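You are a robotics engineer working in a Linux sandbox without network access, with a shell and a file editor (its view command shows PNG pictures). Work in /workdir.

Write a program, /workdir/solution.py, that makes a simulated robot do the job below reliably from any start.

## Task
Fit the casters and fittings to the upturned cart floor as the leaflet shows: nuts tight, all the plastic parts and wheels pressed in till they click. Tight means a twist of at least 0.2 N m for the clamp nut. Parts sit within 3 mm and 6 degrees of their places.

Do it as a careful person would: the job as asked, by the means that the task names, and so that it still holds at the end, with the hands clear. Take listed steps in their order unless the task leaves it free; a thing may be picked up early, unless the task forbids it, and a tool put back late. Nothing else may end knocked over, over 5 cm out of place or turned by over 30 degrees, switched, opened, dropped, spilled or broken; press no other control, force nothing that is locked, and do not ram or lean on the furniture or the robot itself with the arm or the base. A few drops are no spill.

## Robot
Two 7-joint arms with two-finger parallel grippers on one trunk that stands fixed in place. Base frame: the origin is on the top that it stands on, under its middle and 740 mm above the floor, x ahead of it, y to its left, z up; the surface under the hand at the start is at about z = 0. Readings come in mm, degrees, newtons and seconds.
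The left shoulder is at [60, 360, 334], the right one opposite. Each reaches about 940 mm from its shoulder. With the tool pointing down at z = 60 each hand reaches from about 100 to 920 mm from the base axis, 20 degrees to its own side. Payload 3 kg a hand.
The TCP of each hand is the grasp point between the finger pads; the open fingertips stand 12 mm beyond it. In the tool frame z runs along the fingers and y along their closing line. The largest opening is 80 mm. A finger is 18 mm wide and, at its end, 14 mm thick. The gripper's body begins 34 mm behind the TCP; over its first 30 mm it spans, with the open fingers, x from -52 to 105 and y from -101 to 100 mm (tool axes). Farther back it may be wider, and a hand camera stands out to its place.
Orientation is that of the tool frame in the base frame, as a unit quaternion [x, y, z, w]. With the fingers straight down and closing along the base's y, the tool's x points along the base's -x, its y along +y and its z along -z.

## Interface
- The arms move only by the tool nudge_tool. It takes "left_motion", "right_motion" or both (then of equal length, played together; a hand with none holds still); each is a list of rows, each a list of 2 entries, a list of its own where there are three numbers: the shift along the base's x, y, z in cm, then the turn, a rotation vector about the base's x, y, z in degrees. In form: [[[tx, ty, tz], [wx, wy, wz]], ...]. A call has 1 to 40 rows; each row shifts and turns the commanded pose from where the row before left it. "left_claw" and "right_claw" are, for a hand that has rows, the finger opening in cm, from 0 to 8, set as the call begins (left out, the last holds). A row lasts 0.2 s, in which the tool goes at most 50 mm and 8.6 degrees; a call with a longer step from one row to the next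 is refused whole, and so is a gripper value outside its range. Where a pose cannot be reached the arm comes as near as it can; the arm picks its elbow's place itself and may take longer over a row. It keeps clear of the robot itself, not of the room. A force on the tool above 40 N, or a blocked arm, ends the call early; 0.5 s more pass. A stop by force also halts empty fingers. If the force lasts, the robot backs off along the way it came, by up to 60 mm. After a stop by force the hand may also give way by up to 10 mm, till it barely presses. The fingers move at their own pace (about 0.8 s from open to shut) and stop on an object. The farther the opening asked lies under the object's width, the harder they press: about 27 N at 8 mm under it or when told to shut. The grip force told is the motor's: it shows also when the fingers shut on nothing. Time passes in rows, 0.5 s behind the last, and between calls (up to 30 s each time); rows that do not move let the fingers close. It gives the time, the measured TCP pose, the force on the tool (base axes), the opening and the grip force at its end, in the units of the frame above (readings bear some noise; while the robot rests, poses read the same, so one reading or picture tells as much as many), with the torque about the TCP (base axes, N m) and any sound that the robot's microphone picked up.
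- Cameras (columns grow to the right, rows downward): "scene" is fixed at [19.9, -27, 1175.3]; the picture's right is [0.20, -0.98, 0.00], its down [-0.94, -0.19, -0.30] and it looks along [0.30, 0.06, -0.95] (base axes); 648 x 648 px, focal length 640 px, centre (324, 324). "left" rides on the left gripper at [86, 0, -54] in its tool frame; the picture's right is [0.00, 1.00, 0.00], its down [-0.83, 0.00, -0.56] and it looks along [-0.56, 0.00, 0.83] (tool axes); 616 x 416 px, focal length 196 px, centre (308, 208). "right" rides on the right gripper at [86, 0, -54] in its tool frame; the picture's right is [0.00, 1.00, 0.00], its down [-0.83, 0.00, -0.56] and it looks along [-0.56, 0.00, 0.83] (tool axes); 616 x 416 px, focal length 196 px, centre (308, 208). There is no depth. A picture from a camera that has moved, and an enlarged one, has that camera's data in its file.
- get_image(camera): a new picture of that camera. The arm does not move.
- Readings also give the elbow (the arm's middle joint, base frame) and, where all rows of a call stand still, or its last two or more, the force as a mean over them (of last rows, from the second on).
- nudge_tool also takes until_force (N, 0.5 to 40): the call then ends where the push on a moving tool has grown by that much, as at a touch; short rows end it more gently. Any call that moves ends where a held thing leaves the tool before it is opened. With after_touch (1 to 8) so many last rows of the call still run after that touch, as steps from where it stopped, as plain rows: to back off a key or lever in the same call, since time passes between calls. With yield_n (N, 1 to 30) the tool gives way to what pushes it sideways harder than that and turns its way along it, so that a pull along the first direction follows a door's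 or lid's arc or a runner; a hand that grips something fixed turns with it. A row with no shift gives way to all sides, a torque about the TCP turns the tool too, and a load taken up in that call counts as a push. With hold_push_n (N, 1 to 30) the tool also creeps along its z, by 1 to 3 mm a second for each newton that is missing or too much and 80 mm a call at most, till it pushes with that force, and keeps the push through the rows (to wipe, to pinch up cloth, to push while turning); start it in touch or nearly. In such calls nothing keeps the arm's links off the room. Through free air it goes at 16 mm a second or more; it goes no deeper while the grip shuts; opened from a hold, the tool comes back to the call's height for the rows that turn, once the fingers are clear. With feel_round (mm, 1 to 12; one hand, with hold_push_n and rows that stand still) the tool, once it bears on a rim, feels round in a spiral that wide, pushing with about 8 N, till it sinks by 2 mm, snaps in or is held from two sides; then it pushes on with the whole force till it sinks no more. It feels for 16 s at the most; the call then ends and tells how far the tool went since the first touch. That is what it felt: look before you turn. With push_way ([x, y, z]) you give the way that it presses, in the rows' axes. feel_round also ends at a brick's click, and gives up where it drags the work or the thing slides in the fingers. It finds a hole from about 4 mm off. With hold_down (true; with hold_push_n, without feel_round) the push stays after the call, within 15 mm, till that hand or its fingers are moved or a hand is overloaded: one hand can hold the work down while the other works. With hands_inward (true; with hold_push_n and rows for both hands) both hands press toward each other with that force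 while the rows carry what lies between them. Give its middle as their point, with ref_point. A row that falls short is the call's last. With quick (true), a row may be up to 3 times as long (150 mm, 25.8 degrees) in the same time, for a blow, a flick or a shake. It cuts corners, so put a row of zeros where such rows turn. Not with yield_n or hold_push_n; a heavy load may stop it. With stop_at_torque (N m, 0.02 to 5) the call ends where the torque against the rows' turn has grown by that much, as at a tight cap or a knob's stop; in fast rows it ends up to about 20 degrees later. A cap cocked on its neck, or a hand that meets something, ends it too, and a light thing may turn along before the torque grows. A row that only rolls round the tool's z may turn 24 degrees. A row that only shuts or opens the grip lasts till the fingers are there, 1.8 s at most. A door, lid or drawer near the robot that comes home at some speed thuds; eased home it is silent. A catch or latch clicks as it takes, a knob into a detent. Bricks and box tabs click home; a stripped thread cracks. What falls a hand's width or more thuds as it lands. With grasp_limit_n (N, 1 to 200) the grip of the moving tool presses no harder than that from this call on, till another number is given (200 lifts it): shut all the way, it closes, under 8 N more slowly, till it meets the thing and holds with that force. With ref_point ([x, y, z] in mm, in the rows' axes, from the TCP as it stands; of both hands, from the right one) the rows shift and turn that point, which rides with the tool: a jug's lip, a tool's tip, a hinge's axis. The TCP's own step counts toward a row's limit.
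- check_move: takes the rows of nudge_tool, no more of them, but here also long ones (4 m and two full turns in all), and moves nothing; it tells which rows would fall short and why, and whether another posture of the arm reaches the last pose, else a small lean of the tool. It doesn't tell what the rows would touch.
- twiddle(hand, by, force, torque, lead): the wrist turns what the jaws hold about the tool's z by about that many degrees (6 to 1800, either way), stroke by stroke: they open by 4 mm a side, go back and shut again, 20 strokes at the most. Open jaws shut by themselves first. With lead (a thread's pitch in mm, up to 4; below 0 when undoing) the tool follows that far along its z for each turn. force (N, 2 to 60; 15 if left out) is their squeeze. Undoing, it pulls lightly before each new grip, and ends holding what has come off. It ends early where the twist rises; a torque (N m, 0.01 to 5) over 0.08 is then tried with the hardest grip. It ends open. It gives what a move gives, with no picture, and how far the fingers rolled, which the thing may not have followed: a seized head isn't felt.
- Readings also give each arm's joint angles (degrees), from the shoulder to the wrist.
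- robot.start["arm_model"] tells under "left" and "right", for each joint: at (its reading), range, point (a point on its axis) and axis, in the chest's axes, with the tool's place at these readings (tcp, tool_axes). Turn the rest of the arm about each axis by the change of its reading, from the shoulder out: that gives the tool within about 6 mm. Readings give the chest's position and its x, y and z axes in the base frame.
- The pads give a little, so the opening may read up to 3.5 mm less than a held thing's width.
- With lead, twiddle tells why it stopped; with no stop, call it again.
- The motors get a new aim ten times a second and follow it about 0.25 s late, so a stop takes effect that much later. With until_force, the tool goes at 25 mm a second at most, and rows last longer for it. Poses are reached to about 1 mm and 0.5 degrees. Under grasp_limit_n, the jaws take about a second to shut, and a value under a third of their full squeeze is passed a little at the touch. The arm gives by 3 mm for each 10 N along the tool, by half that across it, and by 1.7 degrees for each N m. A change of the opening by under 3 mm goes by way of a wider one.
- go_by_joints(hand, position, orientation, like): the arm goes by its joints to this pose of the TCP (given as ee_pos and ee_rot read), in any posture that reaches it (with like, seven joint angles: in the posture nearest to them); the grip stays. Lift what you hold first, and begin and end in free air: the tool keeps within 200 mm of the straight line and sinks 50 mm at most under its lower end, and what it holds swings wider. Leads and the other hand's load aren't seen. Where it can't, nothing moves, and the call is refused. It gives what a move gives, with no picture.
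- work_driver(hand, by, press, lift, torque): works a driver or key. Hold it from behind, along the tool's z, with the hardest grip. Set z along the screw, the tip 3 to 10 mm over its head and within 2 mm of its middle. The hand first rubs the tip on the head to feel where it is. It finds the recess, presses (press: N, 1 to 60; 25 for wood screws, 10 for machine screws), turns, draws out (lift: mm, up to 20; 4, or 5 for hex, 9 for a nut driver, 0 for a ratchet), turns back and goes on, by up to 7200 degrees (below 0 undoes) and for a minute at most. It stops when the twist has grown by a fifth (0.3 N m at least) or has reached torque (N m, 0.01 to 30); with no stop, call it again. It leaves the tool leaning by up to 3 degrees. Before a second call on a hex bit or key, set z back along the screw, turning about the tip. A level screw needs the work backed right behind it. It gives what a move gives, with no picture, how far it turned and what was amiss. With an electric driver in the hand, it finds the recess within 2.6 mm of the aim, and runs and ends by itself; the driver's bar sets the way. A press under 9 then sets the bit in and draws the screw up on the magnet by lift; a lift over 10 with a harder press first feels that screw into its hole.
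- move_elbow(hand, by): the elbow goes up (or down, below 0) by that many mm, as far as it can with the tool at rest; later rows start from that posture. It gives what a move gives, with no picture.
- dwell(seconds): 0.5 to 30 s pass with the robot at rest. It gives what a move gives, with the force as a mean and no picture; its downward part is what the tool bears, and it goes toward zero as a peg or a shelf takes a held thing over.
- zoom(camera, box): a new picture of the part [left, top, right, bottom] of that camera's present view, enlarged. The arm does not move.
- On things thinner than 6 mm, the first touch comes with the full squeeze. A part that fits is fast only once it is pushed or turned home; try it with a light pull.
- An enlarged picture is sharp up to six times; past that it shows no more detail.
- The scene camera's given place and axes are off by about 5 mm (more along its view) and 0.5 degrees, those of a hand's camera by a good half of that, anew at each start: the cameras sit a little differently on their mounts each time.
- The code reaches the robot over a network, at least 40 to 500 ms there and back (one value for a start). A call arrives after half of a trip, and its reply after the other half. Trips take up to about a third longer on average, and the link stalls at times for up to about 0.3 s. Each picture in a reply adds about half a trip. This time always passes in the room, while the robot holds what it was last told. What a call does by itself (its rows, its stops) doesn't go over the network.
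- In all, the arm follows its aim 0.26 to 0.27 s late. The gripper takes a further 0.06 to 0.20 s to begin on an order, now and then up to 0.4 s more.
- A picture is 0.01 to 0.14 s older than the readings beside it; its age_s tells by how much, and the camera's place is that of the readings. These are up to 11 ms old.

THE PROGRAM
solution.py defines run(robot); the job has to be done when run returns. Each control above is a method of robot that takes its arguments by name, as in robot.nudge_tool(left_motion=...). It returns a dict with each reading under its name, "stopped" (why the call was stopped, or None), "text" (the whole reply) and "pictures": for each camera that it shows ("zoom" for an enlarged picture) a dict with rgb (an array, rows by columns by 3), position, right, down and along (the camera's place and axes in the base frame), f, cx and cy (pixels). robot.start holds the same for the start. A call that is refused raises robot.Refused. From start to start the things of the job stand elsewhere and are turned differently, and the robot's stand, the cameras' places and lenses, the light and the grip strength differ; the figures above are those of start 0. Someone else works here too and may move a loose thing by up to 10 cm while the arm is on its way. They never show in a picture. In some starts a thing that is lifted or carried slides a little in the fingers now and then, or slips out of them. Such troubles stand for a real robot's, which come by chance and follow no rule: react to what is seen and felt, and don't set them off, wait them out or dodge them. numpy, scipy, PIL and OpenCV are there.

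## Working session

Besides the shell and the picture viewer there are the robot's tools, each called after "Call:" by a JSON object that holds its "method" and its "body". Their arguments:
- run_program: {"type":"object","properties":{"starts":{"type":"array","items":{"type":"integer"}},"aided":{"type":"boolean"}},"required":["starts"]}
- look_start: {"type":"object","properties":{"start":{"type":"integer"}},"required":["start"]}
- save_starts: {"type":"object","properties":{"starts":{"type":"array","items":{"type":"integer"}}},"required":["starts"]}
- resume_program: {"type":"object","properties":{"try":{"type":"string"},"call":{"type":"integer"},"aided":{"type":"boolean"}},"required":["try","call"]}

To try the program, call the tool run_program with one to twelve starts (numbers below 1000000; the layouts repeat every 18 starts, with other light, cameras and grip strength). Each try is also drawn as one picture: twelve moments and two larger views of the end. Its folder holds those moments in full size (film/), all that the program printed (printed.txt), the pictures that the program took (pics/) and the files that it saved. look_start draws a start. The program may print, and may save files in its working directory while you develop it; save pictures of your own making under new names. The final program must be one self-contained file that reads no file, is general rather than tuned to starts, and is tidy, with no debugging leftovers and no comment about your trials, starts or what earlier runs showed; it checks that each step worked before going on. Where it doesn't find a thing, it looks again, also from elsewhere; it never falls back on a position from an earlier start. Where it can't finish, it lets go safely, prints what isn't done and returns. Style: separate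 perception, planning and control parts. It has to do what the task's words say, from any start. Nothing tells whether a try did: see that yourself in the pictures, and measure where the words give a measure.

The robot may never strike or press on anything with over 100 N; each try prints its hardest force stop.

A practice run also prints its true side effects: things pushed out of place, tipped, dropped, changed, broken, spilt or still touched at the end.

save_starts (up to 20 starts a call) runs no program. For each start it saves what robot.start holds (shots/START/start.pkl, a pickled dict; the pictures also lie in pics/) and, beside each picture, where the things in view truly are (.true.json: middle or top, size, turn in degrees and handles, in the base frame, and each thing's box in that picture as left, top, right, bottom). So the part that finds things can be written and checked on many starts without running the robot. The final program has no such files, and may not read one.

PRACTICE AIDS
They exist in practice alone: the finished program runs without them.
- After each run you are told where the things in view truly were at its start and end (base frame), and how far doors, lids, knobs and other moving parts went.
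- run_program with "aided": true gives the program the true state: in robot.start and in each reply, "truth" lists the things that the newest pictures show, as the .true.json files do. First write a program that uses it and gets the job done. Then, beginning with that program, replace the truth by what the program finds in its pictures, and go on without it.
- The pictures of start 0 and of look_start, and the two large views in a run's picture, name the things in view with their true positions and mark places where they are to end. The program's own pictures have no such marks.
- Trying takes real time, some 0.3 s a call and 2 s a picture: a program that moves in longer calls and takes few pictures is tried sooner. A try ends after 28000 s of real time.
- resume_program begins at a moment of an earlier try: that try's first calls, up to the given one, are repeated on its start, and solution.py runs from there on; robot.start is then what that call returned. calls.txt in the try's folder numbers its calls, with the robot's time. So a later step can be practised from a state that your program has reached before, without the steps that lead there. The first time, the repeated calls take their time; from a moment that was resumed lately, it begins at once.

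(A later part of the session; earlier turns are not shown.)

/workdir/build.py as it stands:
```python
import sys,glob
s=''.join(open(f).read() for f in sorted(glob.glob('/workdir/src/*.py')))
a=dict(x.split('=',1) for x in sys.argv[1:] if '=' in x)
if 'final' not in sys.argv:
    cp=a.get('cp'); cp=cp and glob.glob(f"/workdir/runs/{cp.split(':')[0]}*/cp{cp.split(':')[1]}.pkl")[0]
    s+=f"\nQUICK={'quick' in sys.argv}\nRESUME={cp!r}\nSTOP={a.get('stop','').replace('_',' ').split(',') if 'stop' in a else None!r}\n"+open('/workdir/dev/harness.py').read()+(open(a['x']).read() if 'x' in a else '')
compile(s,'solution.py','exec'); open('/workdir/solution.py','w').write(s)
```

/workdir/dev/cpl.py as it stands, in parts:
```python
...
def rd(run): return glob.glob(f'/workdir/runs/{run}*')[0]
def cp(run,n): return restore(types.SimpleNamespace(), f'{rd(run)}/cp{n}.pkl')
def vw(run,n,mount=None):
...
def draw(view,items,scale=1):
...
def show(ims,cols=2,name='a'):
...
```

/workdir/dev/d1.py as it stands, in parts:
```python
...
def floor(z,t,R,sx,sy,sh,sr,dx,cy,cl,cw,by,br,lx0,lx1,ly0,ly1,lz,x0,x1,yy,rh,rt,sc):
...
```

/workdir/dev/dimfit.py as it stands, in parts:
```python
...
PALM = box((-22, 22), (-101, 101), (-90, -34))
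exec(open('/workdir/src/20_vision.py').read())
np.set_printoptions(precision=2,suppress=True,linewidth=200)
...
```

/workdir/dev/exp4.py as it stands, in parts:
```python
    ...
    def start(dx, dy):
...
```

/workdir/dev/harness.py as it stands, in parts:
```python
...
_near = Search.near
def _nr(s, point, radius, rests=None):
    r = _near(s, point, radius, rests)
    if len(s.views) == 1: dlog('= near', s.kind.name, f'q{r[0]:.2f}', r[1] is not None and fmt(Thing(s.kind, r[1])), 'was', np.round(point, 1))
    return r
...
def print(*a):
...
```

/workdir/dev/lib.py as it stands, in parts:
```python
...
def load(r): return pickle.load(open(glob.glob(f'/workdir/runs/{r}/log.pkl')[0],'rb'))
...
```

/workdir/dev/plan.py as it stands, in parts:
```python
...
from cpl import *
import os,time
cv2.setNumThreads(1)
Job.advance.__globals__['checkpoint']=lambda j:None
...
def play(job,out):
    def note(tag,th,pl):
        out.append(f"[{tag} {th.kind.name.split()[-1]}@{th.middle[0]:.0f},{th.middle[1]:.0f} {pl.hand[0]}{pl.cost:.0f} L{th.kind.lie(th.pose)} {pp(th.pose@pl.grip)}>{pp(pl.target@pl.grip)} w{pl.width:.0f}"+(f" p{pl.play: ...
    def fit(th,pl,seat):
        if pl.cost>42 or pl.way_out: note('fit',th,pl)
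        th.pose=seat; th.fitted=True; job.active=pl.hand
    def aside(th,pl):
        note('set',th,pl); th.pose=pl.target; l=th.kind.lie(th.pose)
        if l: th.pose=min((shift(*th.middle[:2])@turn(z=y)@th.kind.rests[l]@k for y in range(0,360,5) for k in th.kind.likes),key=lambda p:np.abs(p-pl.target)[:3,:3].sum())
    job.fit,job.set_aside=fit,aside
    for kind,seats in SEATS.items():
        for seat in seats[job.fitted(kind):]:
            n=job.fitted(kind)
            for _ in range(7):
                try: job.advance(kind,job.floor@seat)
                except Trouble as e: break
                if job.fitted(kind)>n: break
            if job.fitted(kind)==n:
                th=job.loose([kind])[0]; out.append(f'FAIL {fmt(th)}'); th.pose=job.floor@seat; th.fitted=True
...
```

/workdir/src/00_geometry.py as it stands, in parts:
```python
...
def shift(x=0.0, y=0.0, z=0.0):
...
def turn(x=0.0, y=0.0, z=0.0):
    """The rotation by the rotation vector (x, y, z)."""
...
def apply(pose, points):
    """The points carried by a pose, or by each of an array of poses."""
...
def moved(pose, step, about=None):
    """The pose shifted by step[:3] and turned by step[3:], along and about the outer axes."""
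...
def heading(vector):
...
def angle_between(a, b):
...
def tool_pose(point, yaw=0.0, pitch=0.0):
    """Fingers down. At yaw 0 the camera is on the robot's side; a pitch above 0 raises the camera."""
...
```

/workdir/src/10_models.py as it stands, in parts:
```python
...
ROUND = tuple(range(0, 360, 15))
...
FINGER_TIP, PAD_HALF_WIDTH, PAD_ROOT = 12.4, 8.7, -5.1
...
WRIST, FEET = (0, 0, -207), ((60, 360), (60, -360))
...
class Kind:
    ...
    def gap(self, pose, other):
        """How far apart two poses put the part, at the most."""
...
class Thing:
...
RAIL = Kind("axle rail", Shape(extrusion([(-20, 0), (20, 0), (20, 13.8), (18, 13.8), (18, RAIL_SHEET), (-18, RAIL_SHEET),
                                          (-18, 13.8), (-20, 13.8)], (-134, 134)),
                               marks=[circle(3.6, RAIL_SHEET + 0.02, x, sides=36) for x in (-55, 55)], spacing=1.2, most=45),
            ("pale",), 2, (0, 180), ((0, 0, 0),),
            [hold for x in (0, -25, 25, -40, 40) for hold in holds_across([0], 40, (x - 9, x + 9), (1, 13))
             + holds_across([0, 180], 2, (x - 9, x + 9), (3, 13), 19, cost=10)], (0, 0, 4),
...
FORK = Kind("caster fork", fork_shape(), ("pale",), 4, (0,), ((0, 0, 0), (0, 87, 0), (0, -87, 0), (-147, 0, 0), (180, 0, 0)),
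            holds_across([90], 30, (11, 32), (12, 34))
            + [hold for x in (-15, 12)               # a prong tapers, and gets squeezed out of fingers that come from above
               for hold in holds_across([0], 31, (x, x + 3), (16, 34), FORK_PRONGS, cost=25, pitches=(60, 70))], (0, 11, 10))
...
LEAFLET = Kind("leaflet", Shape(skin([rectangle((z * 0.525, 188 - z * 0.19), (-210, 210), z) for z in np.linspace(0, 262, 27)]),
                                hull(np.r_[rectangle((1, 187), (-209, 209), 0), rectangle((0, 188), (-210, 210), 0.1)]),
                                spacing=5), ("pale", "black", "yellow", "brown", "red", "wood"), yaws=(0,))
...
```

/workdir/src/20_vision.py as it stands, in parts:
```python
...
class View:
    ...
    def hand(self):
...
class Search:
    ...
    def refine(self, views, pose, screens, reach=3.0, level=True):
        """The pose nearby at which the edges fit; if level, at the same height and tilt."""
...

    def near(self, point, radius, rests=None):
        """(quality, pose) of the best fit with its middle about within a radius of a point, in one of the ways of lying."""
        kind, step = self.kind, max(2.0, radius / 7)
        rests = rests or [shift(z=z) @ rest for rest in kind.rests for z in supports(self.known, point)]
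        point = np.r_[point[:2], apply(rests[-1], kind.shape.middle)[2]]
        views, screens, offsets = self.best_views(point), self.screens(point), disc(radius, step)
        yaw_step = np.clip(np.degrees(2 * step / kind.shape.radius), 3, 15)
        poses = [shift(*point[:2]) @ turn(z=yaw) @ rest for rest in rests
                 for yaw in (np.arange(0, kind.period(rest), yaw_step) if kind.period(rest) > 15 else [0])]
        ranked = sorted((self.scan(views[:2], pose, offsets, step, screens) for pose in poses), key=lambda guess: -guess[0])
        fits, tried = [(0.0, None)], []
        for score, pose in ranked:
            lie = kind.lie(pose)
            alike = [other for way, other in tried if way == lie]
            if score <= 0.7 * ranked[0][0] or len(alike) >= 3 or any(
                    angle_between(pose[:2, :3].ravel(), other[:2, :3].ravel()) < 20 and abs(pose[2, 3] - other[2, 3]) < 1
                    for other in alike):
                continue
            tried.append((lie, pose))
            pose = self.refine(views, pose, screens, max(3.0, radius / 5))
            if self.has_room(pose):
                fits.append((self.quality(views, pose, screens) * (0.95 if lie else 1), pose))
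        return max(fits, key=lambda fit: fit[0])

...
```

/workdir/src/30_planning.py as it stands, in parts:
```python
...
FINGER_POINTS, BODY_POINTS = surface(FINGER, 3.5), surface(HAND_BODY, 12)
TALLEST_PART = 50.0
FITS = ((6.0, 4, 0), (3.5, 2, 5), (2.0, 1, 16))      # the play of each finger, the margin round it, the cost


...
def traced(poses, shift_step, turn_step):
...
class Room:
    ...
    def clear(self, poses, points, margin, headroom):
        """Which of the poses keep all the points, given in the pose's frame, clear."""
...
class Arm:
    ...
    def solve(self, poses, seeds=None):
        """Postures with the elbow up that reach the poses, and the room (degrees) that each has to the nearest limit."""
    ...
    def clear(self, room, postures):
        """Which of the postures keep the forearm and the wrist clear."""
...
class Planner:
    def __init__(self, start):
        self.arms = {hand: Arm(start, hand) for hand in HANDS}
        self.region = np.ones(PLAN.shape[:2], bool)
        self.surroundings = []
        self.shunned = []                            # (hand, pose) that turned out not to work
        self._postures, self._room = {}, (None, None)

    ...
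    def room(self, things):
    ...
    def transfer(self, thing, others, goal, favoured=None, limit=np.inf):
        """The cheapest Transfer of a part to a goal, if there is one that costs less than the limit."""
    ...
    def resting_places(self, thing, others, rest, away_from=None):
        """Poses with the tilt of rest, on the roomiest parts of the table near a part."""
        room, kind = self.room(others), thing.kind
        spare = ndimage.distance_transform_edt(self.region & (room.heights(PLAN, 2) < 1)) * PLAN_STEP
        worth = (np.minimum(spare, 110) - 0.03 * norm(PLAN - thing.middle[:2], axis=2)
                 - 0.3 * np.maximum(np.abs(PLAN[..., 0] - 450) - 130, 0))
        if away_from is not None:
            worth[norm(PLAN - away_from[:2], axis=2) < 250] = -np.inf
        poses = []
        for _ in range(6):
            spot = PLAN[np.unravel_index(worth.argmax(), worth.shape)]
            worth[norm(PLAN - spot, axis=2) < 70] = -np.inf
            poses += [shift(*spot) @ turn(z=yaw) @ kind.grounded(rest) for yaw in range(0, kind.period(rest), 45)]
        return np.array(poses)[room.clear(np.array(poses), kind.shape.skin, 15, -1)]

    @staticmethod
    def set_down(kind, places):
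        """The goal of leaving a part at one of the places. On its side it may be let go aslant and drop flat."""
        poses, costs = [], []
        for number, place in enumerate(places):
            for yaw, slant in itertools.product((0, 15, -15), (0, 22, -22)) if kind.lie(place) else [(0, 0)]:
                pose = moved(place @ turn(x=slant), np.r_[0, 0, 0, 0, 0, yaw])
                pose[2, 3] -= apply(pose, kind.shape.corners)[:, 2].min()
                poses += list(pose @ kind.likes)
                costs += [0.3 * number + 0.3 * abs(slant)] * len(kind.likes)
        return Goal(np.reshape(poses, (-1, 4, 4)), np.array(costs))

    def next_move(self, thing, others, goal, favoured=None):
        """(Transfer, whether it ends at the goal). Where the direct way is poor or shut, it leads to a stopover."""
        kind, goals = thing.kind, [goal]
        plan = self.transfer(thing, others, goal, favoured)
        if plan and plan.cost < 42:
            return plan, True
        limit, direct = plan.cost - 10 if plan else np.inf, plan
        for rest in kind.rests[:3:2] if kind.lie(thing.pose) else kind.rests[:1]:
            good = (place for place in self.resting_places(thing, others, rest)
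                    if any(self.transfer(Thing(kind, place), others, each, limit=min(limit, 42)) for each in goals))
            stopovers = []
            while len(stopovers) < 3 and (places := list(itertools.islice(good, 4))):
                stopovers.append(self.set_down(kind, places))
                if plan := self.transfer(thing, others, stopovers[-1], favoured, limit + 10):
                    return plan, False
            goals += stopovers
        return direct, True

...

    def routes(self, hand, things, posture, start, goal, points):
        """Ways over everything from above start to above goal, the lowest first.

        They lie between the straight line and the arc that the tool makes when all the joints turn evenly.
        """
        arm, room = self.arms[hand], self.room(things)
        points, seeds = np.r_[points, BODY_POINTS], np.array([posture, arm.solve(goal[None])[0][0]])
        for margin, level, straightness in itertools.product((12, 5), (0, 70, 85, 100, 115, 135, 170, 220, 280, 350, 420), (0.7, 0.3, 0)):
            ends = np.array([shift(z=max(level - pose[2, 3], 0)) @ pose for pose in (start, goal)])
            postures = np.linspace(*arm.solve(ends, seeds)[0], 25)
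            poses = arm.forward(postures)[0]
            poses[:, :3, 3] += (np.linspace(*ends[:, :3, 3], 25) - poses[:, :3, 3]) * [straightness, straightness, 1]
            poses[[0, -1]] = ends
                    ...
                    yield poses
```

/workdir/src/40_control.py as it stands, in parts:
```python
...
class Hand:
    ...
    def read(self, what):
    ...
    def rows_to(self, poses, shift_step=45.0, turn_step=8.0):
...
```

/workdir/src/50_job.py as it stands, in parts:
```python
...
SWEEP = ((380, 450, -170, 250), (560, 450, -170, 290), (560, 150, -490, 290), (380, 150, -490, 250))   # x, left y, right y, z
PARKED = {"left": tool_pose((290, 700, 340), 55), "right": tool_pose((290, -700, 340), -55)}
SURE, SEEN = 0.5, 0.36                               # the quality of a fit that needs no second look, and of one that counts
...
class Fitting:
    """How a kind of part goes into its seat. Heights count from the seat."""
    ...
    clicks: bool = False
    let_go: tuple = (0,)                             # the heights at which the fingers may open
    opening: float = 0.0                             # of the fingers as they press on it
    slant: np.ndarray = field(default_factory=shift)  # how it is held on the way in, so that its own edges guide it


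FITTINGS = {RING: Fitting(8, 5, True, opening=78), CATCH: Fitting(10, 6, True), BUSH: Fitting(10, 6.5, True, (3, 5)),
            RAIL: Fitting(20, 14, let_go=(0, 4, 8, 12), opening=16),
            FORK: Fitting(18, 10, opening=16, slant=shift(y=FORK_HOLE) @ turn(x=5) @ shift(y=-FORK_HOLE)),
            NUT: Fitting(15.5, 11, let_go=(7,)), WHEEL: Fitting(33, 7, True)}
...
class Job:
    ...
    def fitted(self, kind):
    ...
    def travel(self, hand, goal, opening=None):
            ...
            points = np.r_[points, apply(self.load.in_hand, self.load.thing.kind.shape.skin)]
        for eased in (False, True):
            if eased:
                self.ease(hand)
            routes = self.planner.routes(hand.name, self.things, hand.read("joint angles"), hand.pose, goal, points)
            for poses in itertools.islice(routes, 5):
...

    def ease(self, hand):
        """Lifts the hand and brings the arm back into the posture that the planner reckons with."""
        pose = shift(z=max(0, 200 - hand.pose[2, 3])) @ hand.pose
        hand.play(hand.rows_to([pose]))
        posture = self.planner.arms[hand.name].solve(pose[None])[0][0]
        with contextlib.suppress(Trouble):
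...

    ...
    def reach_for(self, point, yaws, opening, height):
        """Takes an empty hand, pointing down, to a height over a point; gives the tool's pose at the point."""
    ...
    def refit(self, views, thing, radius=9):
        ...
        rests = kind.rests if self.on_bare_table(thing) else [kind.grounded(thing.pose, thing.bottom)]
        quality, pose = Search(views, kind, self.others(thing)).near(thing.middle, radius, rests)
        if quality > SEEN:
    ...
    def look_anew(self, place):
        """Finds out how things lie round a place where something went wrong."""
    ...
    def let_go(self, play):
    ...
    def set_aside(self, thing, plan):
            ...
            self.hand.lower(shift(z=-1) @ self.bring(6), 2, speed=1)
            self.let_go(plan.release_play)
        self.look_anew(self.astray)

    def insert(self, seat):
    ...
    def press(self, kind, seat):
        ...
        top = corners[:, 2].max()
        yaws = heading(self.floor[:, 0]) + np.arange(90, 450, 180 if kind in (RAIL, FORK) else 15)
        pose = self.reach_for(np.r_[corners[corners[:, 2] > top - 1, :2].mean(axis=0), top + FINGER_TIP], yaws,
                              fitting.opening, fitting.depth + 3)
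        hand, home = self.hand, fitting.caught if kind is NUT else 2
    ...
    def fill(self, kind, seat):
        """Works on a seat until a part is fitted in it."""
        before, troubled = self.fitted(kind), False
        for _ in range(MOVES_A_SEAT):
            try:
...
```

```bash
cd /workdir && ./L 042_start35 860 874 | cut -c1-250; ./L 042_start34 374 384 | cut -c1-250; cd dev; cat > t3.py <<'E'
from cpl import *
for r,ns in (('042_start35',None),('042_start34',None)):
    for n in sorted(int(re.findall(r'cp(\d+)',f)[0]) for f in glob.glob(rd(r)+'/cp*.pkl')):
        c=pickle.load(open(f'{rd(r)}/cp{n}.pkl','rb'))['readings']; print(r,n,c['right_joint angles'],c['left_joint angles'])
print(cp('042_start34',377).planner.arms['right'].low,cp('042_start34',377).planner.arms['right'].high)
E
python t3.py
```

```text
[860 t2022] l 5 [0. 0. 0.] (352.0,-158.9,47.9 y88.7 p0.1) F [0.8, -0.3, 0.7] M [0.13, 0.17, 0.33] w 23.2 
[861 t2023] l 1 [0. 0. 0.] {claw: 3.9} (352.0,-158.9,47.9 y88.2 p0.1) F [0.2, -0.1, 0.3] M [0.01, -0.02, -0.04] w 39.3 
[862 t2026] l 4 [ 0. 0. 45.] {uf: 12} (352.2,-158.6,93.0 y88.2 p0.1) F [0.5, -0.3, -0.7] M [0.0, 0.03, 0.02] w 39.3 
[862 t2026] PRINT Fitted 4 x clamp nut: tight at 0.32 N m, tight at 0.40 N m, tight at 0.33 N m, tight at 0.33 N m.
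[862 t2026] CP wheel [501.89 5.73 50.5 ]
[862 t2026] > fit wheel@[ 627.9 -574.6 24.9]L0,<right c7 w21 p6.0,6.0 o0 to(501.9,5.7,74.4 y89.9 p0.0)>,(501.9,5.7,50.5 y-0.1 p-90.0)
[864 t2036] l 40 [-15.74 737.42 205.83] {claw: 8.0} (335.4,578.8,297.8 y0.6 p0.3) F [-0.4, -0.3, -1.3] M [-0.02, 0.0, -0.01] w 79.3 
[865 t2038] l 8 [-46.46 121.18 41.17] {claw: 8.0} (289.6,699.7,337.9 y55.0 p-0.0) F [0.0, -1.1, 0.0] M [0.01, 0.04, -0.02] w 79.3 
[866 t2039] r 1 [0. 0. 0.] {claw: 8.0} (290.0,-700.2,339.5 y-54.9 p0.2) F [0.1, 0.1, 0.6] M [0.0, -0.01, 0.01] w 79.3 
[870 t2045] r 24 [ 337.88 125.56 -230.7 ] (627.2,-575.2,108.0 y0.2 p0.2) F [-1.0, -0.5, -1.4] M [0.01, 0.0, -0.01] w 79.3 
[871 t2046] r 1 [0. 0. 0.] (627.1,-574.6,108.5 y0.1 p0.0) F [0.0, -0.7, 0.4] M [-0.03, 0.0, 0.02] w 79.3 
[872 t2046] = near wheel q0.75 wheel@[ 627.7 -573.8 24.9]L0 was [ 627.9 -574.6 24.9]
[874 t2048] r 1 [0.56 0.79 0.3 ] {claw: 3.3} (627.9,-573.7,109.4 y0.1 p0.0) F [0.0, 0.0, -0.6] M [-0.01, -0.02, -0.01] w 32.3 
[374 t705] l 7 [ 0. 1. -10.] (333.0,-3.8,56.7 y-90.0 p0.4) F [0.0, -0.2, -2.7] M [0.04, 0.05, 0.0] w 2.0 
[375 t709] l 13 [ 0.38 -0.02 -25.15] {uf: 3} (332.6,-3.4,33.9 y-90.0 p0.3) F [0.5, -0.6, -1.2] M [0.03, 0.02, 0.0] w 2.0 TOUCH 13 
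[376 t710] l 1 [0. 0. 0.] {claw: 1.4} (332.7,-3.5,34.0 y-90.0 p0.4) F [0.3, -0.9, 0.0] M [-0.02, 0.03, 0.02] w 13.8 
[377 t712] l 3 [ 0. 0. 45.] {uf: 12} (332.5,-4.3,78.6 y-90.0 p0.5) F [0.2, 0.6, 1.6] M [-0.01, 0.05, 0.0] w 13.8 
[377 t712] PRINT Fitted 2 x axle rail: felt home, felt home.
[377 t712] CP caster fork [502.26 81.58 19. ]
[377 t712] > fit caster fork@[303.8 189.6 19.9]L0,<right c17 w30 p6.0,6.0 o0 to(502.3,97.9,48.3 y90.0 p-10.0)>,(502.3,81.6,19.0 y-0.0 p180.0)
[379 t720] l 24 [-42.5 704.3 261.4] {claw: 8.0} (289.8,702.0,341.1 y54.7 p0.2) F [-0.8, 0.6, -0.4] M [-0.1, 0.0, 0.04] w 79.9 
[380 t721] r 1 [0. 0. 0.] {claw: 8.0} (290.7,-701.1,342.1 y-55.1 p0.2) F [-0.1, 0.5, -0.1] M [0.01, -0.03, -0.02] w 79.7 
[381 t721] check right right hand would fall short: row 1 (row 1: the arm would meet the robots body; short by 655.0 mm and 109.0 degrees; another posture of the arm reaches the last pose)
[384 t728] r 24 [ 9.08 906.5 -252.85] (299.3,204.1,88.7 y104.1 p-9.7) F [0.1, -0.7, 1.1] M [-0.01, 0.01, 0.03] w 79.7 
042_start35 49 [-38.3, -25.3, -16.4, 142.6, -7.6, 61.9, 5.0] [58.8, 26.8, -6.4, 116.4, 19.9, 48.4, 38.2]
042_start35 90 [1.3, 21.3, -21.6, 122.2, -5.8, 26.5, -133.3] [-4.6, -35.6, -46.0, 141.4, -26.9, 67.5, 21.4]
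042_start35 121 [41.2, 16.4, -9.5, 142.7, 8.0, 21.1, -39.2] [-4.7, -35.6, -46.0, 141.4, -26.9, 67.5, 21.4]
042_start35 149 [65.9, 7.5, -14.4, 158.5, 7.9, 14.5, 44.0] [-4.7, -35.5, -45.9, 141.4, -26.9, 67.5, 21.4]
042_start35 184 [13.0, 3.7, -43.1, 144.7, -24.4, 29.4, -89.2] [-4.8, -35.5, -45.8, 141.4, -26.8, 67.4, 21.3]
042_start35 201 [0.2, 6.0, -33.4, 138.5, 24.2, 45.2, 48.1] [-4.9, -35.5, -45.8, 141.4, -26.8, 67.4, 21.3]
042_start35 236 [9.3, 16.7, -35.8, 125.9, -1.9, 50.9, -45.0] [-4.9, -35.4, -45.8, 141.4, -26.7, 67.4, 21.2]
042_start35 243 [-27.0, 28.7, -11.1, 119.5, 46.1, 57.6, -146.5] [-4.9, -35.4, -45.7, 141.4, -26.7, 67.4, 21.2]
042_start35 281 [-4.5, 15.9, -23.8, 122.8, 5.0, 57.7, -11.3] [-5.1, -35.3, -45.7, 141.4, -26.6, 67.3, 21.2]
042_start35 310 [28.1, 5.4, 9.7, 156.4, 19.5, 35.8, 20.6] [-5.1, -35.3, -45.6, 141.4, -26.6, 67.3, 21.1]
042_start35 345 [27.6, 14.1, 25.9, 146.4, -16.5, 21.5, -6.3] [-5.1, -35.3, -45.6, 141.4, -26.5, 67.3, 21.1]
042_start35 380 [-18.4, 1.9, -12.2, 145.7, -28.0, 29.9, -86.5] [-5.2, -35.2, -45.5, 141.5, -26.5, 67.3, 21.0]
042_start35 417 [-0.9, 1.1, -32.4, 150.4, -21.7, 16.4, -132.8] [-5.3, -35.2, -45.5, 141.5, -26.4, 67.2, 21.0]
042_start35 453 [-3.9, -36.0, -46.6, 141.6, -27.3, 67.4, 21.6] [58.9, 34.6, 8.4, 107.8, -8.0, 38.3, 87.1]
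042_start35 489 [-4.0, -36.0, -46.6, 141.6, -27.3, 67.3, 21.5] [24.2, 38.2, 23.8, 105.5, -22.2, 41.1, -29.7]
042_start35 517 [-4.0, -35.9, -46.5, 141.6, -27.2, 67.3, 21.5] [29.8, 27.5, 27.9, 128.1, -26.0, 29.4, -12.7]
042_start35 553 [47.1, 23.2, -7.4, 122.6, 5.2, 34.1, -53.5] [-41.8, -24.2, -13.0, 141.9, -6.2, 62.0, 4.3]
042_start35 582 [41.0, 15.1, -19.4, 140.8, -9.4, 29.2, -59.8] [-41.8, -24.2, -13.0, 141.9, -6.2, 62.0, 4.3]
042_start35 611 [-9.7, -32.9, -41.6, 141.6, -23.4, 66.1, 18.3] [23.0, 22.0, 31.2, 130.2, -29.8, 52.2, -13.3]
042_start35 649 [28.3, 3.3, -20.0, 163.7, 87.5, 50.3, 17.0] [-38.8, -25.2, -15.9, 142.5, -7.4, 62.1, 5.5]
042_start35 698 [63.2, 24.5, -26.4, 128.8, 20.4, 30.3, 109.7] [-38.7, -25.2, -16.0, 142.5, -7.4, 62.1, 5.5]
042_start35 759 [81.2, 31.3, -141.1, 141.6, 20.9, 65.4, -18.4] [33.1, 42.9, 19.3, 94.2, -18.6, 46.5, -39.6]
042_start35 810 [80.8, 31.5, -140.8, 141.6, 21.1, 65.5, -18.6] [-8.8, 36.2, 59.3, 133.1, -53.0, 39.5, -178.4]
042_start35 862 [80.3, 31.7, -140.3, 141.6, 21.5, 65.6, -18.9] [9.6, 45.7, 53.4, 113.9, -51.0, 47.6, -179.3]
042_start35 910 [-29.8, 20.5, 9.4, 120.5, -26.3, 30.2, -119.2] [-103.0, -33.3, 42.5, 141.7, 23.9, 66.1, -20.8]
042_start35 934 [24.7, 30.3, 20.3, 109.6, -28.6, 59.5, -27.8] [-102.8, -33.3, 42.4, 141.7, 23.8, 66.1, -20.7]
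042_start35 964 [9.1, 9.1, 8.9, 144.5, -3.0, 26.6, -69.5] [-102.7, -33.2, 42.2, 141.8, 23.7, 66.1, -20.6]
042_start35 998 [25.8, 9.8, 24.3, 144.2, -9.1, 26.8, -32.6] [-102.5, -33.1, 42.1, 141.8, 23.6, 66.0, -20.5]
042_start35 1023 [20.7, 3.3, 19.4, 151.6, -36.3, 59.7, -21.5] [-102.4, -33.1, 42.0, 141.8, 23.5, 66.0, -20.5]
042_start34 49 [-21.3, -28.4, -31.7, 141.9, -16.2, 64.1, 12.4] [31.2, 17.9, 14.5, 132.2, 9.6, 41.4, 37.5]
042_start34 76 [-21.3, -28.4, -31.7, 141.9, -16.2, 64.1, 12.4] [27.3, 21.7, 11.7, 133.3, -9.6, 25.9, 6.2]
042_start34 105 [-21.3, -28.4, -31.7, 141.9, -16.1, 64.1, 12.4] [-21.3, 33.4, 62.5, 143.3, -26.1, 39.4, -116.0]
042_start34 129 [-21.3, -28.4, -31.7, 141.9, -16.1, 64.1, 12.4] [49.1, 16.4, 8.0, 142.6, -7.0, 21.2, 63.3]
042_start34 164 [80.0, 23.2, -16.5, 129.6, 12.4, 28.9, 68.7] [-11.8, -32.2, -39.9, 141.7, -22.0, 65.7, 17.3]
042_start34 193 [12.3, -50.0, -57.3, 139.7, -41.1, 77.0, 33.1] [51.3, 59.3, 17.6, 61.6, -12.9, 91.2, 7.7]
042_start34 233 [-11.8, 0.8, -10.2, 144.2, 18.3, 44.2, 43.8] [-28.5, -27.1, -25.4, 142.4, -12.4, 62.9, 9.3]
042_start34 264 [-8.3, 20.7, 14.4, 116.4, -25.5, 50.4, -57.4] [-28.5, -27.1, -25.3, 142.4, -12.4, 62.9, 9.3]
042_start34 295 [-8.0, 23.2, 13.8, 111.1, -16.0, 59.7, -24.8] [-28.5, -27.1, -25.3, 142.4, -12.4, 62.9, 9.3]
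042_start34 328 [-101.8, -32.5, 41.4, 141.0, 22.6, 66.4, -19.6] [47.8, 23.9, 14.0, 128.2, -10.7, 28.9, -65.2]
042_start34 354 [-101.7, -32.5, 41.3, 141.0, 22.5, 66.4, -19.6] [32.4, 23.1, 4.8, 130.4, -3.7, 26.4, -49.9]
042_start34 377 [-101.6, -32.4, 41.2, 141.1, 22.4, 66.3, -19.5] [55.8, 14.7, -2.3, 145.3, 1.2, 20.5, -37.6]
042_start34 418 [73.4, 37.5, -18.4, 91.2, 32.6, 54.9, 79.2] [-15.6, -30.3, -36.7, 141.5, -19.5, 65.0, 14.7]
042_start34 448 [55.5, 37.3, -9.0, 100.7, -1.3, 49.5, -41.0] [-15.6, -30.3, -36.7, 141.5, -19.5, 65.0, 14.7]
042_start34 477 [25.3, 17.5, 3.9, 138.3, 20.6, 20.9, -80.0] [-15.6, -30.3, -36.7, 141.5, -19.5, 65.0, 14.7]
042_start34 505 [35.0, 22.6, 19.2, 132.6, 123.0, 26.4, 22.8] [-15.7, -30.2, -36.7, 141.5, -19.5, 65.0, 14.7]
042_start34 540 [-22.6, 8.3, 59.5, 162.2, 3.3, 7.9, -56.7] [-15.7, -30.2, -36.6, 141.5, -19.4, 65.0, 14.6]
042_start34 587 [24.1, 31.6, 19.0, 114.8, -16.7, 36.1, -26.1] [-15.9, -30.2, -36.5, 141.5, -19.3, 64.9, 14.5]
042_start34 634 [50.7, 22.2, -15.6, 129.9, 11.7, 29.5, 78.9] [-16.0, -30.1, -36.3, 141.5, -19.2, 64.9, 14.5]
042_start34 677 [33.4, 18.9, 19.5, 136.4, -13.9, 26.2, -24.4] [-16.2, -30.1, -36.2, 141.5, -19.2, 64.9, 14.4]
042_start34 719 [-35.4, -25.8, -18.8, 142.4, -9.2, 62.5, 6.7] [10.4, 25.5, 41.8, 133.4, -33.0, 31.6, -79.6]
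042_start34 742 [-35.4, -25.8, -18.8, 142.4, -9.2, 62.5, 6.7] [-2.3, 17.1, 30.8, 135.2, -16.6, 31.2, -48.0]
042_start34 772 [6.4, 15.1, 21.7, 136.5, -11.9, 29.8, -52.6] [-56.0, -24.0, 0.2, 142.3, -0.2, 62.0, -0.9]
042_start34 799 [32.3, -18.0, 7.2, 150.9, 8.2, 61.6, -165.7] [-55.9, -24.0, 0.2, 142.3, -0.2, 62.0, -0.9]
042_start34 823 [21.7, 22.3, 33.9, 130.4, -20.6, 28.1, -18.8] [-55.9, -24.0, 0.2, 142.3, -0.2, 62.0, -0.9]
042_start34 848 [-0.4, 23.8, 26.3, 132.1, 21.7, 69.6, 5.4] [-55.9, -24.0, 0.1, 142.3, -0.2, 62.0, -0.9]
[-164.  -99. -164.    6. -164.  -33. -209.] [164.  99. 164. 174. 164. 179. 119.]
```

View /workdir/runs/042_start35/film.png

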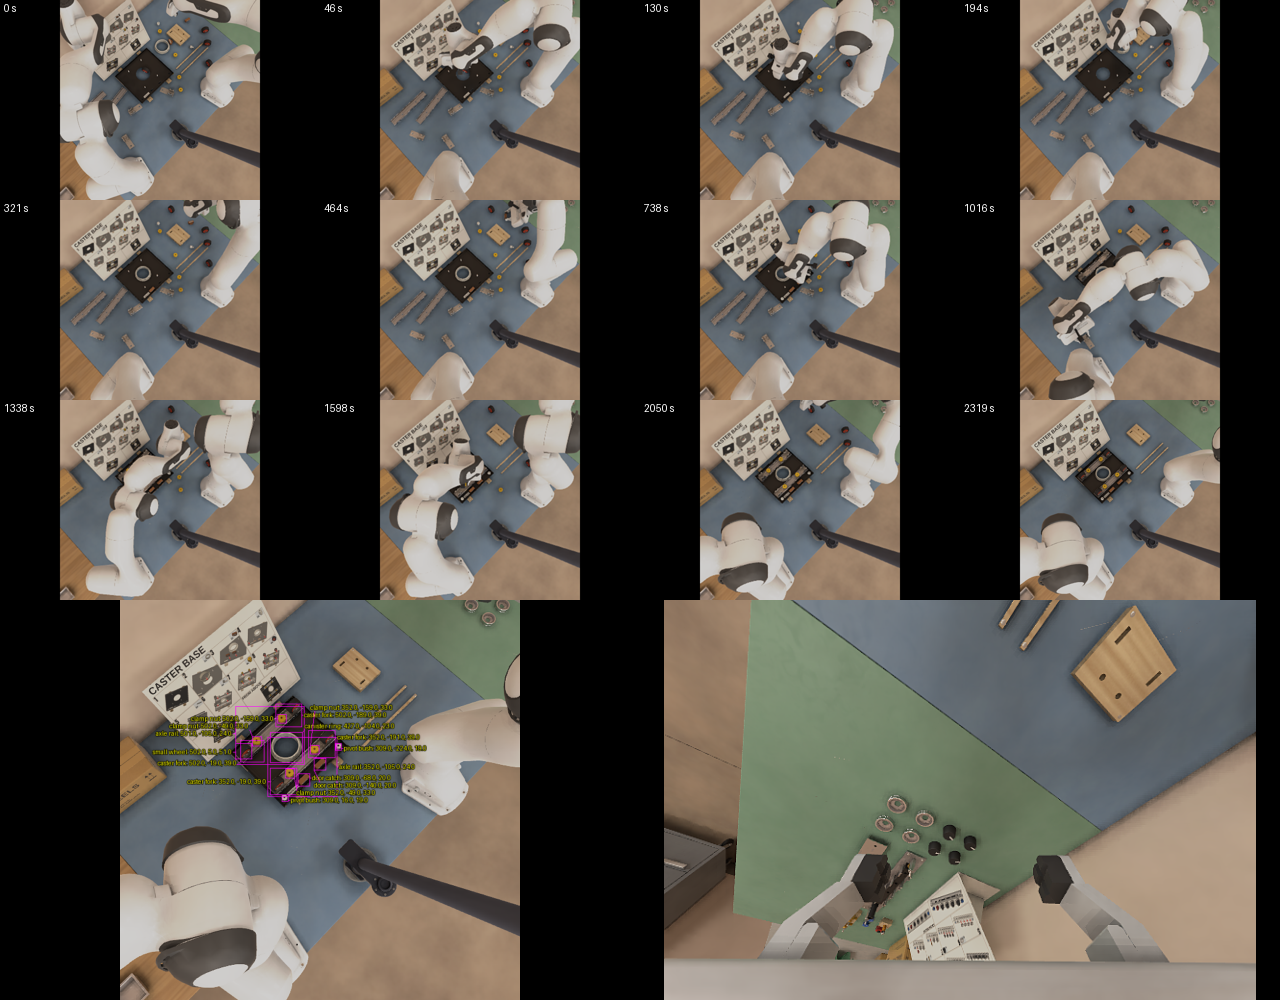

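```bash
cd /workdir/dev && export OMP_NUM_THREADS=1 OPENBLAS_NUM_THREADS=1 && cat > t3.py <<'E'
from cpl import *
job=cp('042_start34',377); arm=job.planner.arms['left']
rs=np.arange(300,760,40)
print('r',rs)
for z in (60,100,150,200,250,300,340):
    print(z,arm.solve(np.array([tool_pose((60+r,360,z),0) for r in rs]))[0][:,1].round())
R='042_start32'
ns=sorted(int(re.findall(r'v(\d+)',f)[0]) for f in glob.glob(rd(R)+'/v*.pkl'))
print(ns[:18])
job=cp(R,49); L=[t for t in job.things if t.kind is LEAFLET][0]
good=job.floor@shift(147.6,0,0)
show([draw(vw(R,n),[(LEAFLET.shape,L.pose),(LEAFLET.shape,good)]) for n in ns[:8]],2)
E
python t3.py
```

```text
r [300 340 380 420 460 500 540 580 620 660 700 740]
60 [ 4.  7. 11. 14. 18. 22. 26. 31. 36. 41. 47. 54.]
100 [-8. -3.  2.  7. 12. 16. 21. 26. 31. 37. 43. 50.]
150 [-22. -14.  -8.  -2.   4.   9.  15.  20.  26.  32.  38.  46.]
200 [-33. -24. -16.  -9.  -3.   3.   9.  15.  21.  27.  34.  42.]
250 [-40. -31. -23. -15.  -8.  -2.   4.  11.  17.  24.  31.  40.]
300 [-45. -36. -28. -20. -13.  -6.   1.   7.  14.  21.  29.  38.]
340 [-47. -38. -30. -23. -15.  -8.  -2.   5.  12.  20.  28.  38.]
[3, 4, 6, 7, 9, 10, 12, 13, 19, 23, 27, 31, 37, 41, 45, 49, 56, 70]
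```

View /workdir/view/a.png

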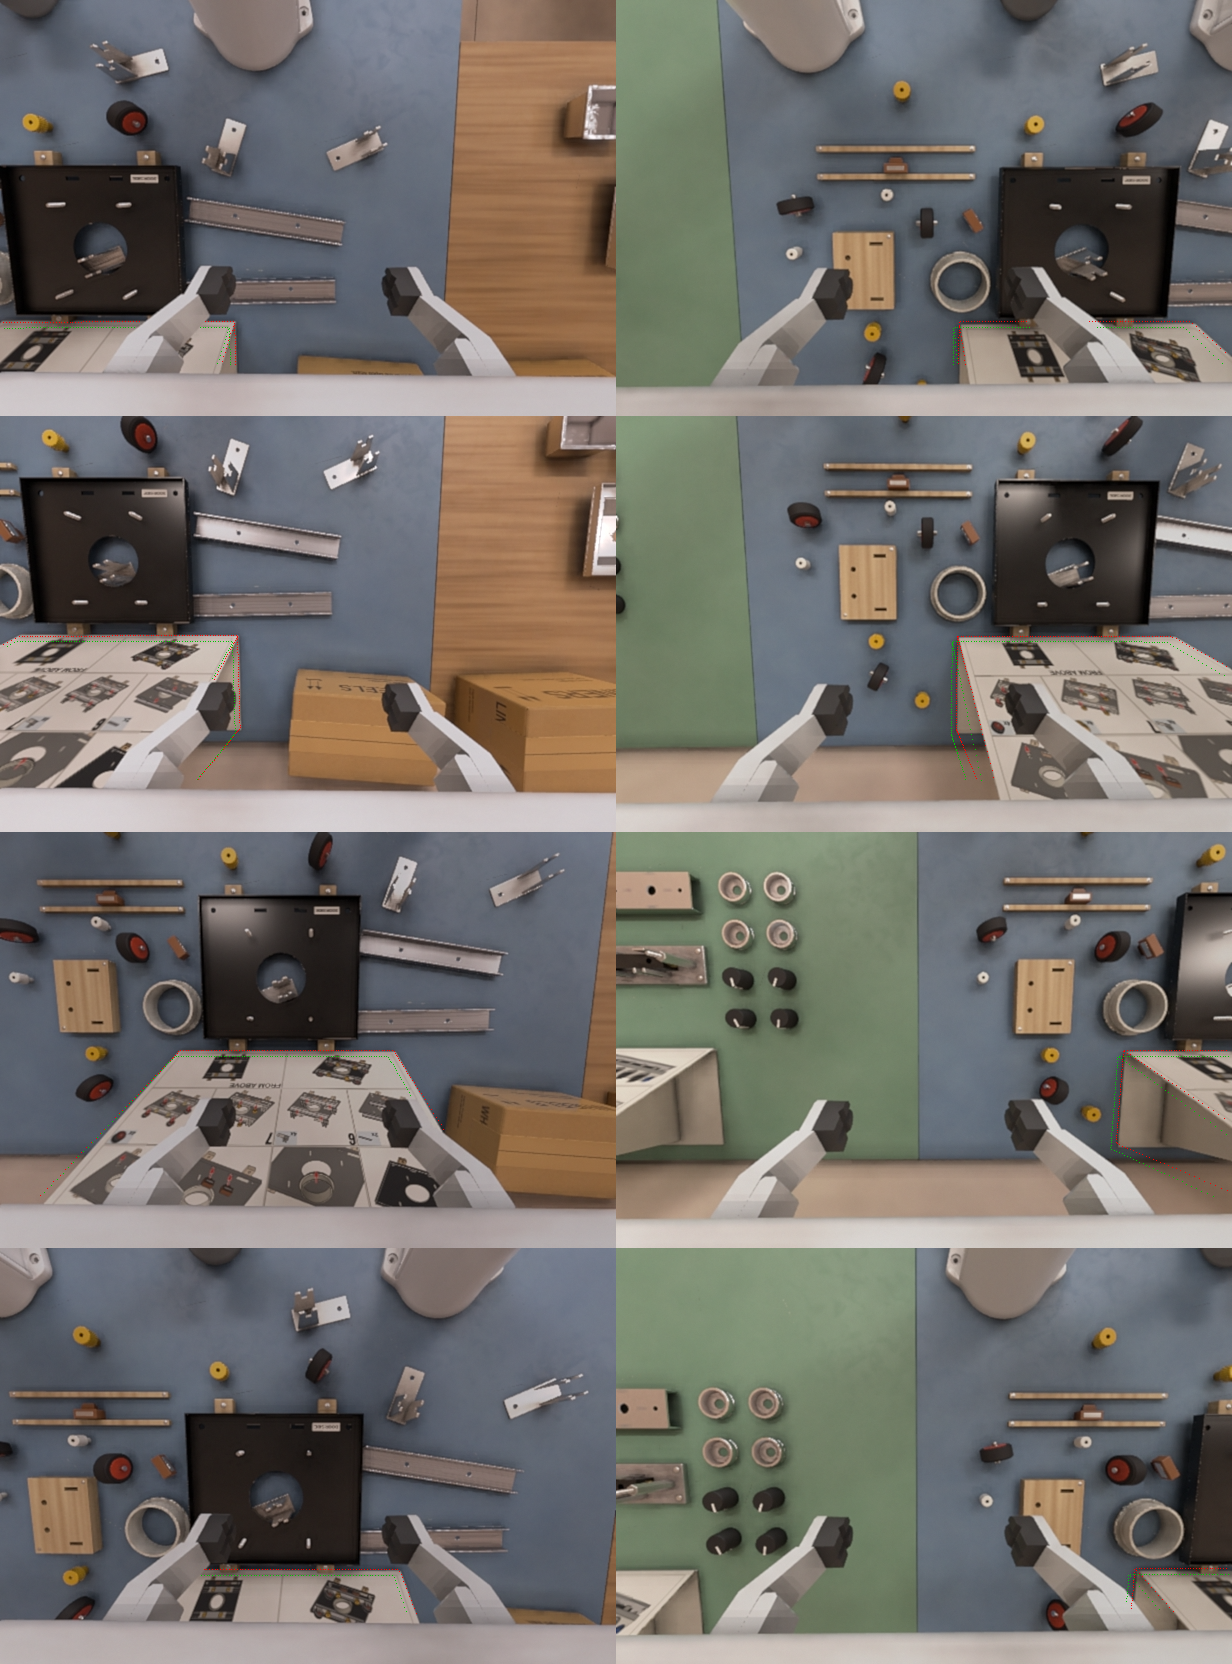

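```bash
cd /workdir && cp -r src src_bak_0830 && cat src/00_geometry.py | sed -n 1,110p
```

```text
"""Fits the casters and fittings to the upturned cart floor, in the order of the leaflet.

Sections: geometry and models, perception, planning, control, the job.
Lengths are in mm, angles in degrees; a pose is a 4 x 4 matrix, in the base frame unless said otherwise.
"""
import contextlib
import itertools
import re
from dataclasses import dataclass, field
from functools import cached_property, lru_cache

import cv2
import numpy as np
from scipy import ndimage
from scipy.spatial import ConvexHull
from scipy.spatial.transform import Rotation

# ======================================================================================================
# Geometry
# ======================================================================================================

HANDS = ("left", "right")
UP = np.array([0.0, 0.0, 1.0])
inv = np.linalg.inv
norm = np.linalg.norm


class Trouble(Exception):
    """A step didn't go as planned."""


def shift(x=0.0, y=0.0, z=0.0):
    pose = np.eye(4)
    pose[:3, 3] = x, y, z
    return pose


def turn(x=0.0, y=0.0, z=0.0):
    """The rotation by the rotation vector (x, y, z)."""
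    pose = np.eye(4)
    pose[:3, :3] = cv2.Rodrigues(np.radians([float(x), float(y), float(z)]))[0]
    return pose


def frame(axes, origin):
    """The pose with the given x, y and z axes."""
    pose = shift(*origin)
    pose[:3, :3] = np.transpose(axes)
    return pose


def rotation_of(pose):
    """The rotation vector of a pose."""
    return Rotation.from_matrix(pose[..., :3, :3]).as_rotvec(degrees=True)


def apply(pose, points):
    """The points carried by a pose, or by each of an array of poses."""
    return np.asarray(points, float) @ pose[..., :3, :3].swapaxes(-1, -2) + (
        pose[:3, 3] if pose.ndim == 2 else pose[..., None, :3, 3])


def moved(pose, step, about=None):
    """The pose shifted by step[:3] and turned by step[3:], along and about the outer axes."""
    about = pose[:3, 3] if about is None else about
    return shift(*(about + step[:3])) @ turn(*step[3:6]) @ shift(*-about) @ pose


def step_between(start, end):
    return np.r_[end[:3, 3] - start[:3, 3], rotation_of(end @ inv(start))]


def unit(vectors):
    return vectors / np.maximum(norm(vectors, axis=-1, keepdims=True), 1e-12)


def heading(vector):
    return np.degrees(np.arctan2(vector[1], vector[0]))


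def angle_between(a, b):
    return np.degrees(np.arccos(np.clip(unit(a) @ unit(b), -1, 1)))


def tool_pose(point, yaw=0.0, pitch=0.0):
    """Fingers down. At yaw 0 the camera is on the robot's side; a pitch above 0 raises the camera."""
    return shift(*point) @ turn(z=yaw) @ turn(y=180 + pitch)


def hull(points):
    """The triangles of a convex solid, wound outward."""
    solid = ConvexHull(np.asarray(points, float))
    triangles = solid.points[solid.simplices]
    normals = np.cross(triangles[:, 1] - triangles[:, 0], triangles[:, 2] - triangles[:, 0])
    inward = np.sum(normals * solid.equations[:, :3], axis=1) < 0
    triangles[inward] = triangles[inward][:, ::-1]
    return triangles


def box(xs, ys, zs, bevel=0.0):
    middle = np.mean([xs, ys, zs], axis=1)
    return hull([corner - bevel * np.sign(corner - middle) * (1 - keep)
                 for corner in np.array(list(itertools.product(xs, ys, zs)), float) for keep in np.eye(3)])


def skin(loops):
    """The triangles between successive closed loops of points."""
    a, d = np.asarray(loops[:-1], float), np.asarray(loops[1:], float)
    b, c = np.roll(a, -1, axis=1), np.roll(d, -1, axis=1)
    triangles = np.concatenate([np.stack([a, b, c], axis=2), np.stack([a, c, d], axis=2)]).reshape(-1, 3, 3)
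```

```bash
cd /workdir && cat > /tmp/p.py <<'E'
import re
def sub(path, old, new):
    s=open(path).read(); assert s.count(old)==1,(path,old,s.count(old)); open(path,'w').write(s.replace(old,new))
V,P,J='src/20_vision.py','src/30_planning.py','src/50_job.py'
sub(V,'''    def near(self, point, radius, rests=None):''','''    def near(self, point, radius, rests=None, guesses=()):''')
sub(V,'''        fits, tried = [(0.0, None)], []
        for score, pose in ranked:
            lie = kind.lie(pose)
            alike = [other for way, other in tried if way == lie]
            if score <= 0.7 * ranked[0][0] or len(alike) >= 3 or any(
                    angle_between(pose[:2, :3].ravel(), other[:2, :3].ravel()) < 20 and abs(pose[2, 3] - other[2, 3]) < 1
                    for other in alike):
                continue
            tried.append((lie, pose))
            pose = self.refine(views, pose, screens, max(3.0, radius / 5))
''','''        fits, starts = [(0.0, None)], []
        for score, pose in ranked:
            lie = kind.lie(pose)
            alike = [other for way, other in starts if way == lie]
            if score > 0.7 * ranked[0][0] and len(alike) < 3 and not any(
                    angle_between(pose[:2, :3].ravel(), other[:2, :3].ravel()) < 20 and abs(pose[2, 3] - other[2, 3]) < 1
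                    for other in alike):
                starts.append((lie, pose))
        for lie, pose in starts + [(kind.lie(guess), guess) for guess in guesses]:
            pose = self.refine(views, pose, screens, max(3.0, radius / 5))
''')
sub(J,'''near(thing.middle, radius, rests)''','''near(thing.middle, radius, rests, [thing.pose])''')
sub('dev/harness.py','''def _nr(s, point, radius, rests=None):
    r = _near(s, point, radius, rests)''','''def _nr(s, point, radius, *a):
    r = _near(s, point, radius, *a)''')
# stopovers
sub(P,'''        self._postures, self._room''','''        self.visited = []                            # the things as they were set down, since the last one was fitted
        self._postures, self._room''')
sub(P,'''        return np.array(poses)[room.clear(np.array(poses), kind.shape.skin, 15, -1)]
''','''        for other in [thing, *self.visited]:
            poses = [pose for pose in poses if other.kind is not kind or kind.gap(pose, other.pose) > kind.shape.radius / 2]
        poses = np.reshape(poses, (-1, 4, 4))
        return poses[room.clear(poses, kind.shape.skin, 15, -1)]
''')
sub(P,'''            for yaw, slant in itertools.product((0, 15, -15), (0, 22, -22)) if kind.lie(place) else [(0, 0)]:
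                pose = moved(place @ turn(x=slant), np.r_[0, 0, 0, 0, 0, yaw])
''','''            for slant in (0, 22, -22) if kind.lie(place) else [0]:
                pose = place @ turn(x=slant)
''')
sub(P,'''        for rest in kind.rests[:3:2] if kind.lie(thing.pose) else kind.rests[:1]:
            good = (place for place in self.resting_places(thing, others, rest)
                    if any(self.transfer(Thing(kind, place), others, each, limit=min(limit, 42)) for each in goals))
            stopovers = []
''','''
        def leads_on(place):
            """Whether the part can go on from a place, even if it comes to lie a little off."""
            return all(any(self.transfer(Thing(kind, moved(place, side * ASTRAY)), others, each, limit=min(limit, 45)) for each in goals)
                       for side in (1, -1))

        for rest in kind.rests[:3:2] if kind.lie(thing.pose) else kind.rests[:1]:
            good, stopovers = filter(leads_on, self.resting_places(thing, others, rest)), []
''')
sub(P,'''TALLEST_PART = 50.0
''','''TALLEST_PART = 50.0
ASTRAY = np.array([2, 2, 0, 0, 0, 4])                # how far from its place a part that is set down may come to lie
''')
sub(J,'''            self.let_go(plan.release_play)
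        self.look_anew(self.astray)''','''            self.let_go(plan.release_play)
        self.planner.visited.append(Thing(thing.kind, plan.target))
        self.look_anew(self.astray)''')
sub(J,'''        before, troubled = self.fitted(kind), False
''','''        before, troubled, self.planner.visited = self.fitted(kind), False, []
''')
# posture
sub(J,'''PARKED = {"left": tool_pose((290, 700, 340), 55), "right": tool_pose((290, -700, 340), -55)}''',
'''PARKED = {"left": tool_pose((340, 880, 250), 60), "right": tool_pose((340, -880, 250), -60)}''')
sub(J,'''        for eased in (False, True):
            if eased:
                self.ease(hand)
''','''        for again in (False, True):
            if again or abs(hand.read("joint angles")[2]) > 90:
                self.unwind(hand, points)
''')
sub(J,'''    def ease(self, hand):
        """Lifts the hand and brings the arm back into the posture that the planner reckons with."""
        pose = shift(z=max(0, 200 - hand.pose[2, 3])) @ hand.pose
        hand.play(hand.rows_to([pose]))
        posture''','''    def unwind(self, hand, points):
        """Brings the arm back into the posture that the planner reckons with."""
        hand.play(hand.rows_to(self.planner.way_to_unwind(hand.name, self.things, hand.pose, points)))
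        pose = hand.pose
        posture''')
sub(P,'''    def routes(self, hand''','''    def way_to_unwind(self, hand, things, start, points):
        """A way to where the upper arm stands upright, as there the shoulder can turn back with the tool at rest."""
        foot = self.arms[hand].pivots[0, :2]
        bearing = np.clip(heading(apply(start, WRIST)[:2] - foot), -50, 50)
        for level, radius in ((200, 480), (270, 520), (350, 550)):
            way = [shift(z=max(level - start[2, 3], 0)) @ start,
                   tool_pose(apply(shift(*foot) @ turn(z=bearing), (radius, 0, level)), heading(start[:3, 1]) - 90)]
            if self.room(things).clear(traced(way, 20, 8), np.r_[points, BODY_POINTS], 12, 10).all():
                return way
        return way[:1]

    def routes(self, hand''')
sub('dev/harness.py',"'ease',","'unwind',")
# press
sub(J,'''    opening: float = 0.0                             # of the fingers as they press on it
''','''    opening: float = 0.0                             # of the fingers as they press on it,
    yaws: tuple = ROUND                              # and the yaws on the floor at which they can
''')
sub(J,'''let_go=(0, 4, 8, 12), opening=16),
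            FORK: Fitting(18, 10, opening=16, slant=''','''let_go=(0, 4, 8, 12), opening=30, yaws=(45, 135, 225, 315)),
            FORK: Fitting(18, 10, opening=16, yaws=(90, 270), slant=''')
sub(J,'''        yaws = heading(self.floor[:, 0]) + np.arange(90, 450, 180 if kind in (RAIL, FORK) else 15)
        pose = self.reach_for(np.r_[corners[corners[:, 2] > top - 1, :2].mean(axis=0), top + FINGER_TIP], yaws,
                              fitting.opening, fitting.depth + 3)''','''        pose = self.reach_for(np.r_[corners[corners[:, 2] > top - 1, :2].mean(axis=0), top + FINGER_TIP],
                              np.add(fitting.yaws, heading(self.floor[:, 0])), fitting.opening, fitting.depth + 3)''')
E
python /tmp/p.py && python build.py && cd dev && export OMP_NUM_THREADS=1 OPENBLAS_NUM_THREADS=1 && python - <<'E'
s=open('plan.py').read()
s=s.replace("""key=lambda p:np.abs(p-pl.target)[:3,:3].sum())
""","""key=lambda p:np.abs(p-pl.target)[:3,:3].sum())
        th.pose=moved(th.pose,rng.normal(0,[1.5,1.5,0,0,0,2.5]),th.middle); job.planner.visited.append(Thing(th.kind,pl.target))
""").replace("import os,time","import os,time\nrng=np.random.default_rng(0)").replace("n=job.fitted(kind)\n","n=job.fitted(kind); job.planner.visited=[]\n")
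open('plan.py','w').write(s)
E
(python plan.py 0 1 2 3 4 5 6 7 8 > /tmp/pa.txt 2>&1 & python plan.py 9 10 11 12 13 14 15 16 17 > /tmp/pb.txt 2>&1; wait); grep -v "^PRINT\|^CP" /tmp/pa.txt /tmp/pb.txt -h | cut -c1-900
```

```text
Still running in the background as job /tmp/bash_jobs.1000/046013405322 (pid 11014).
```

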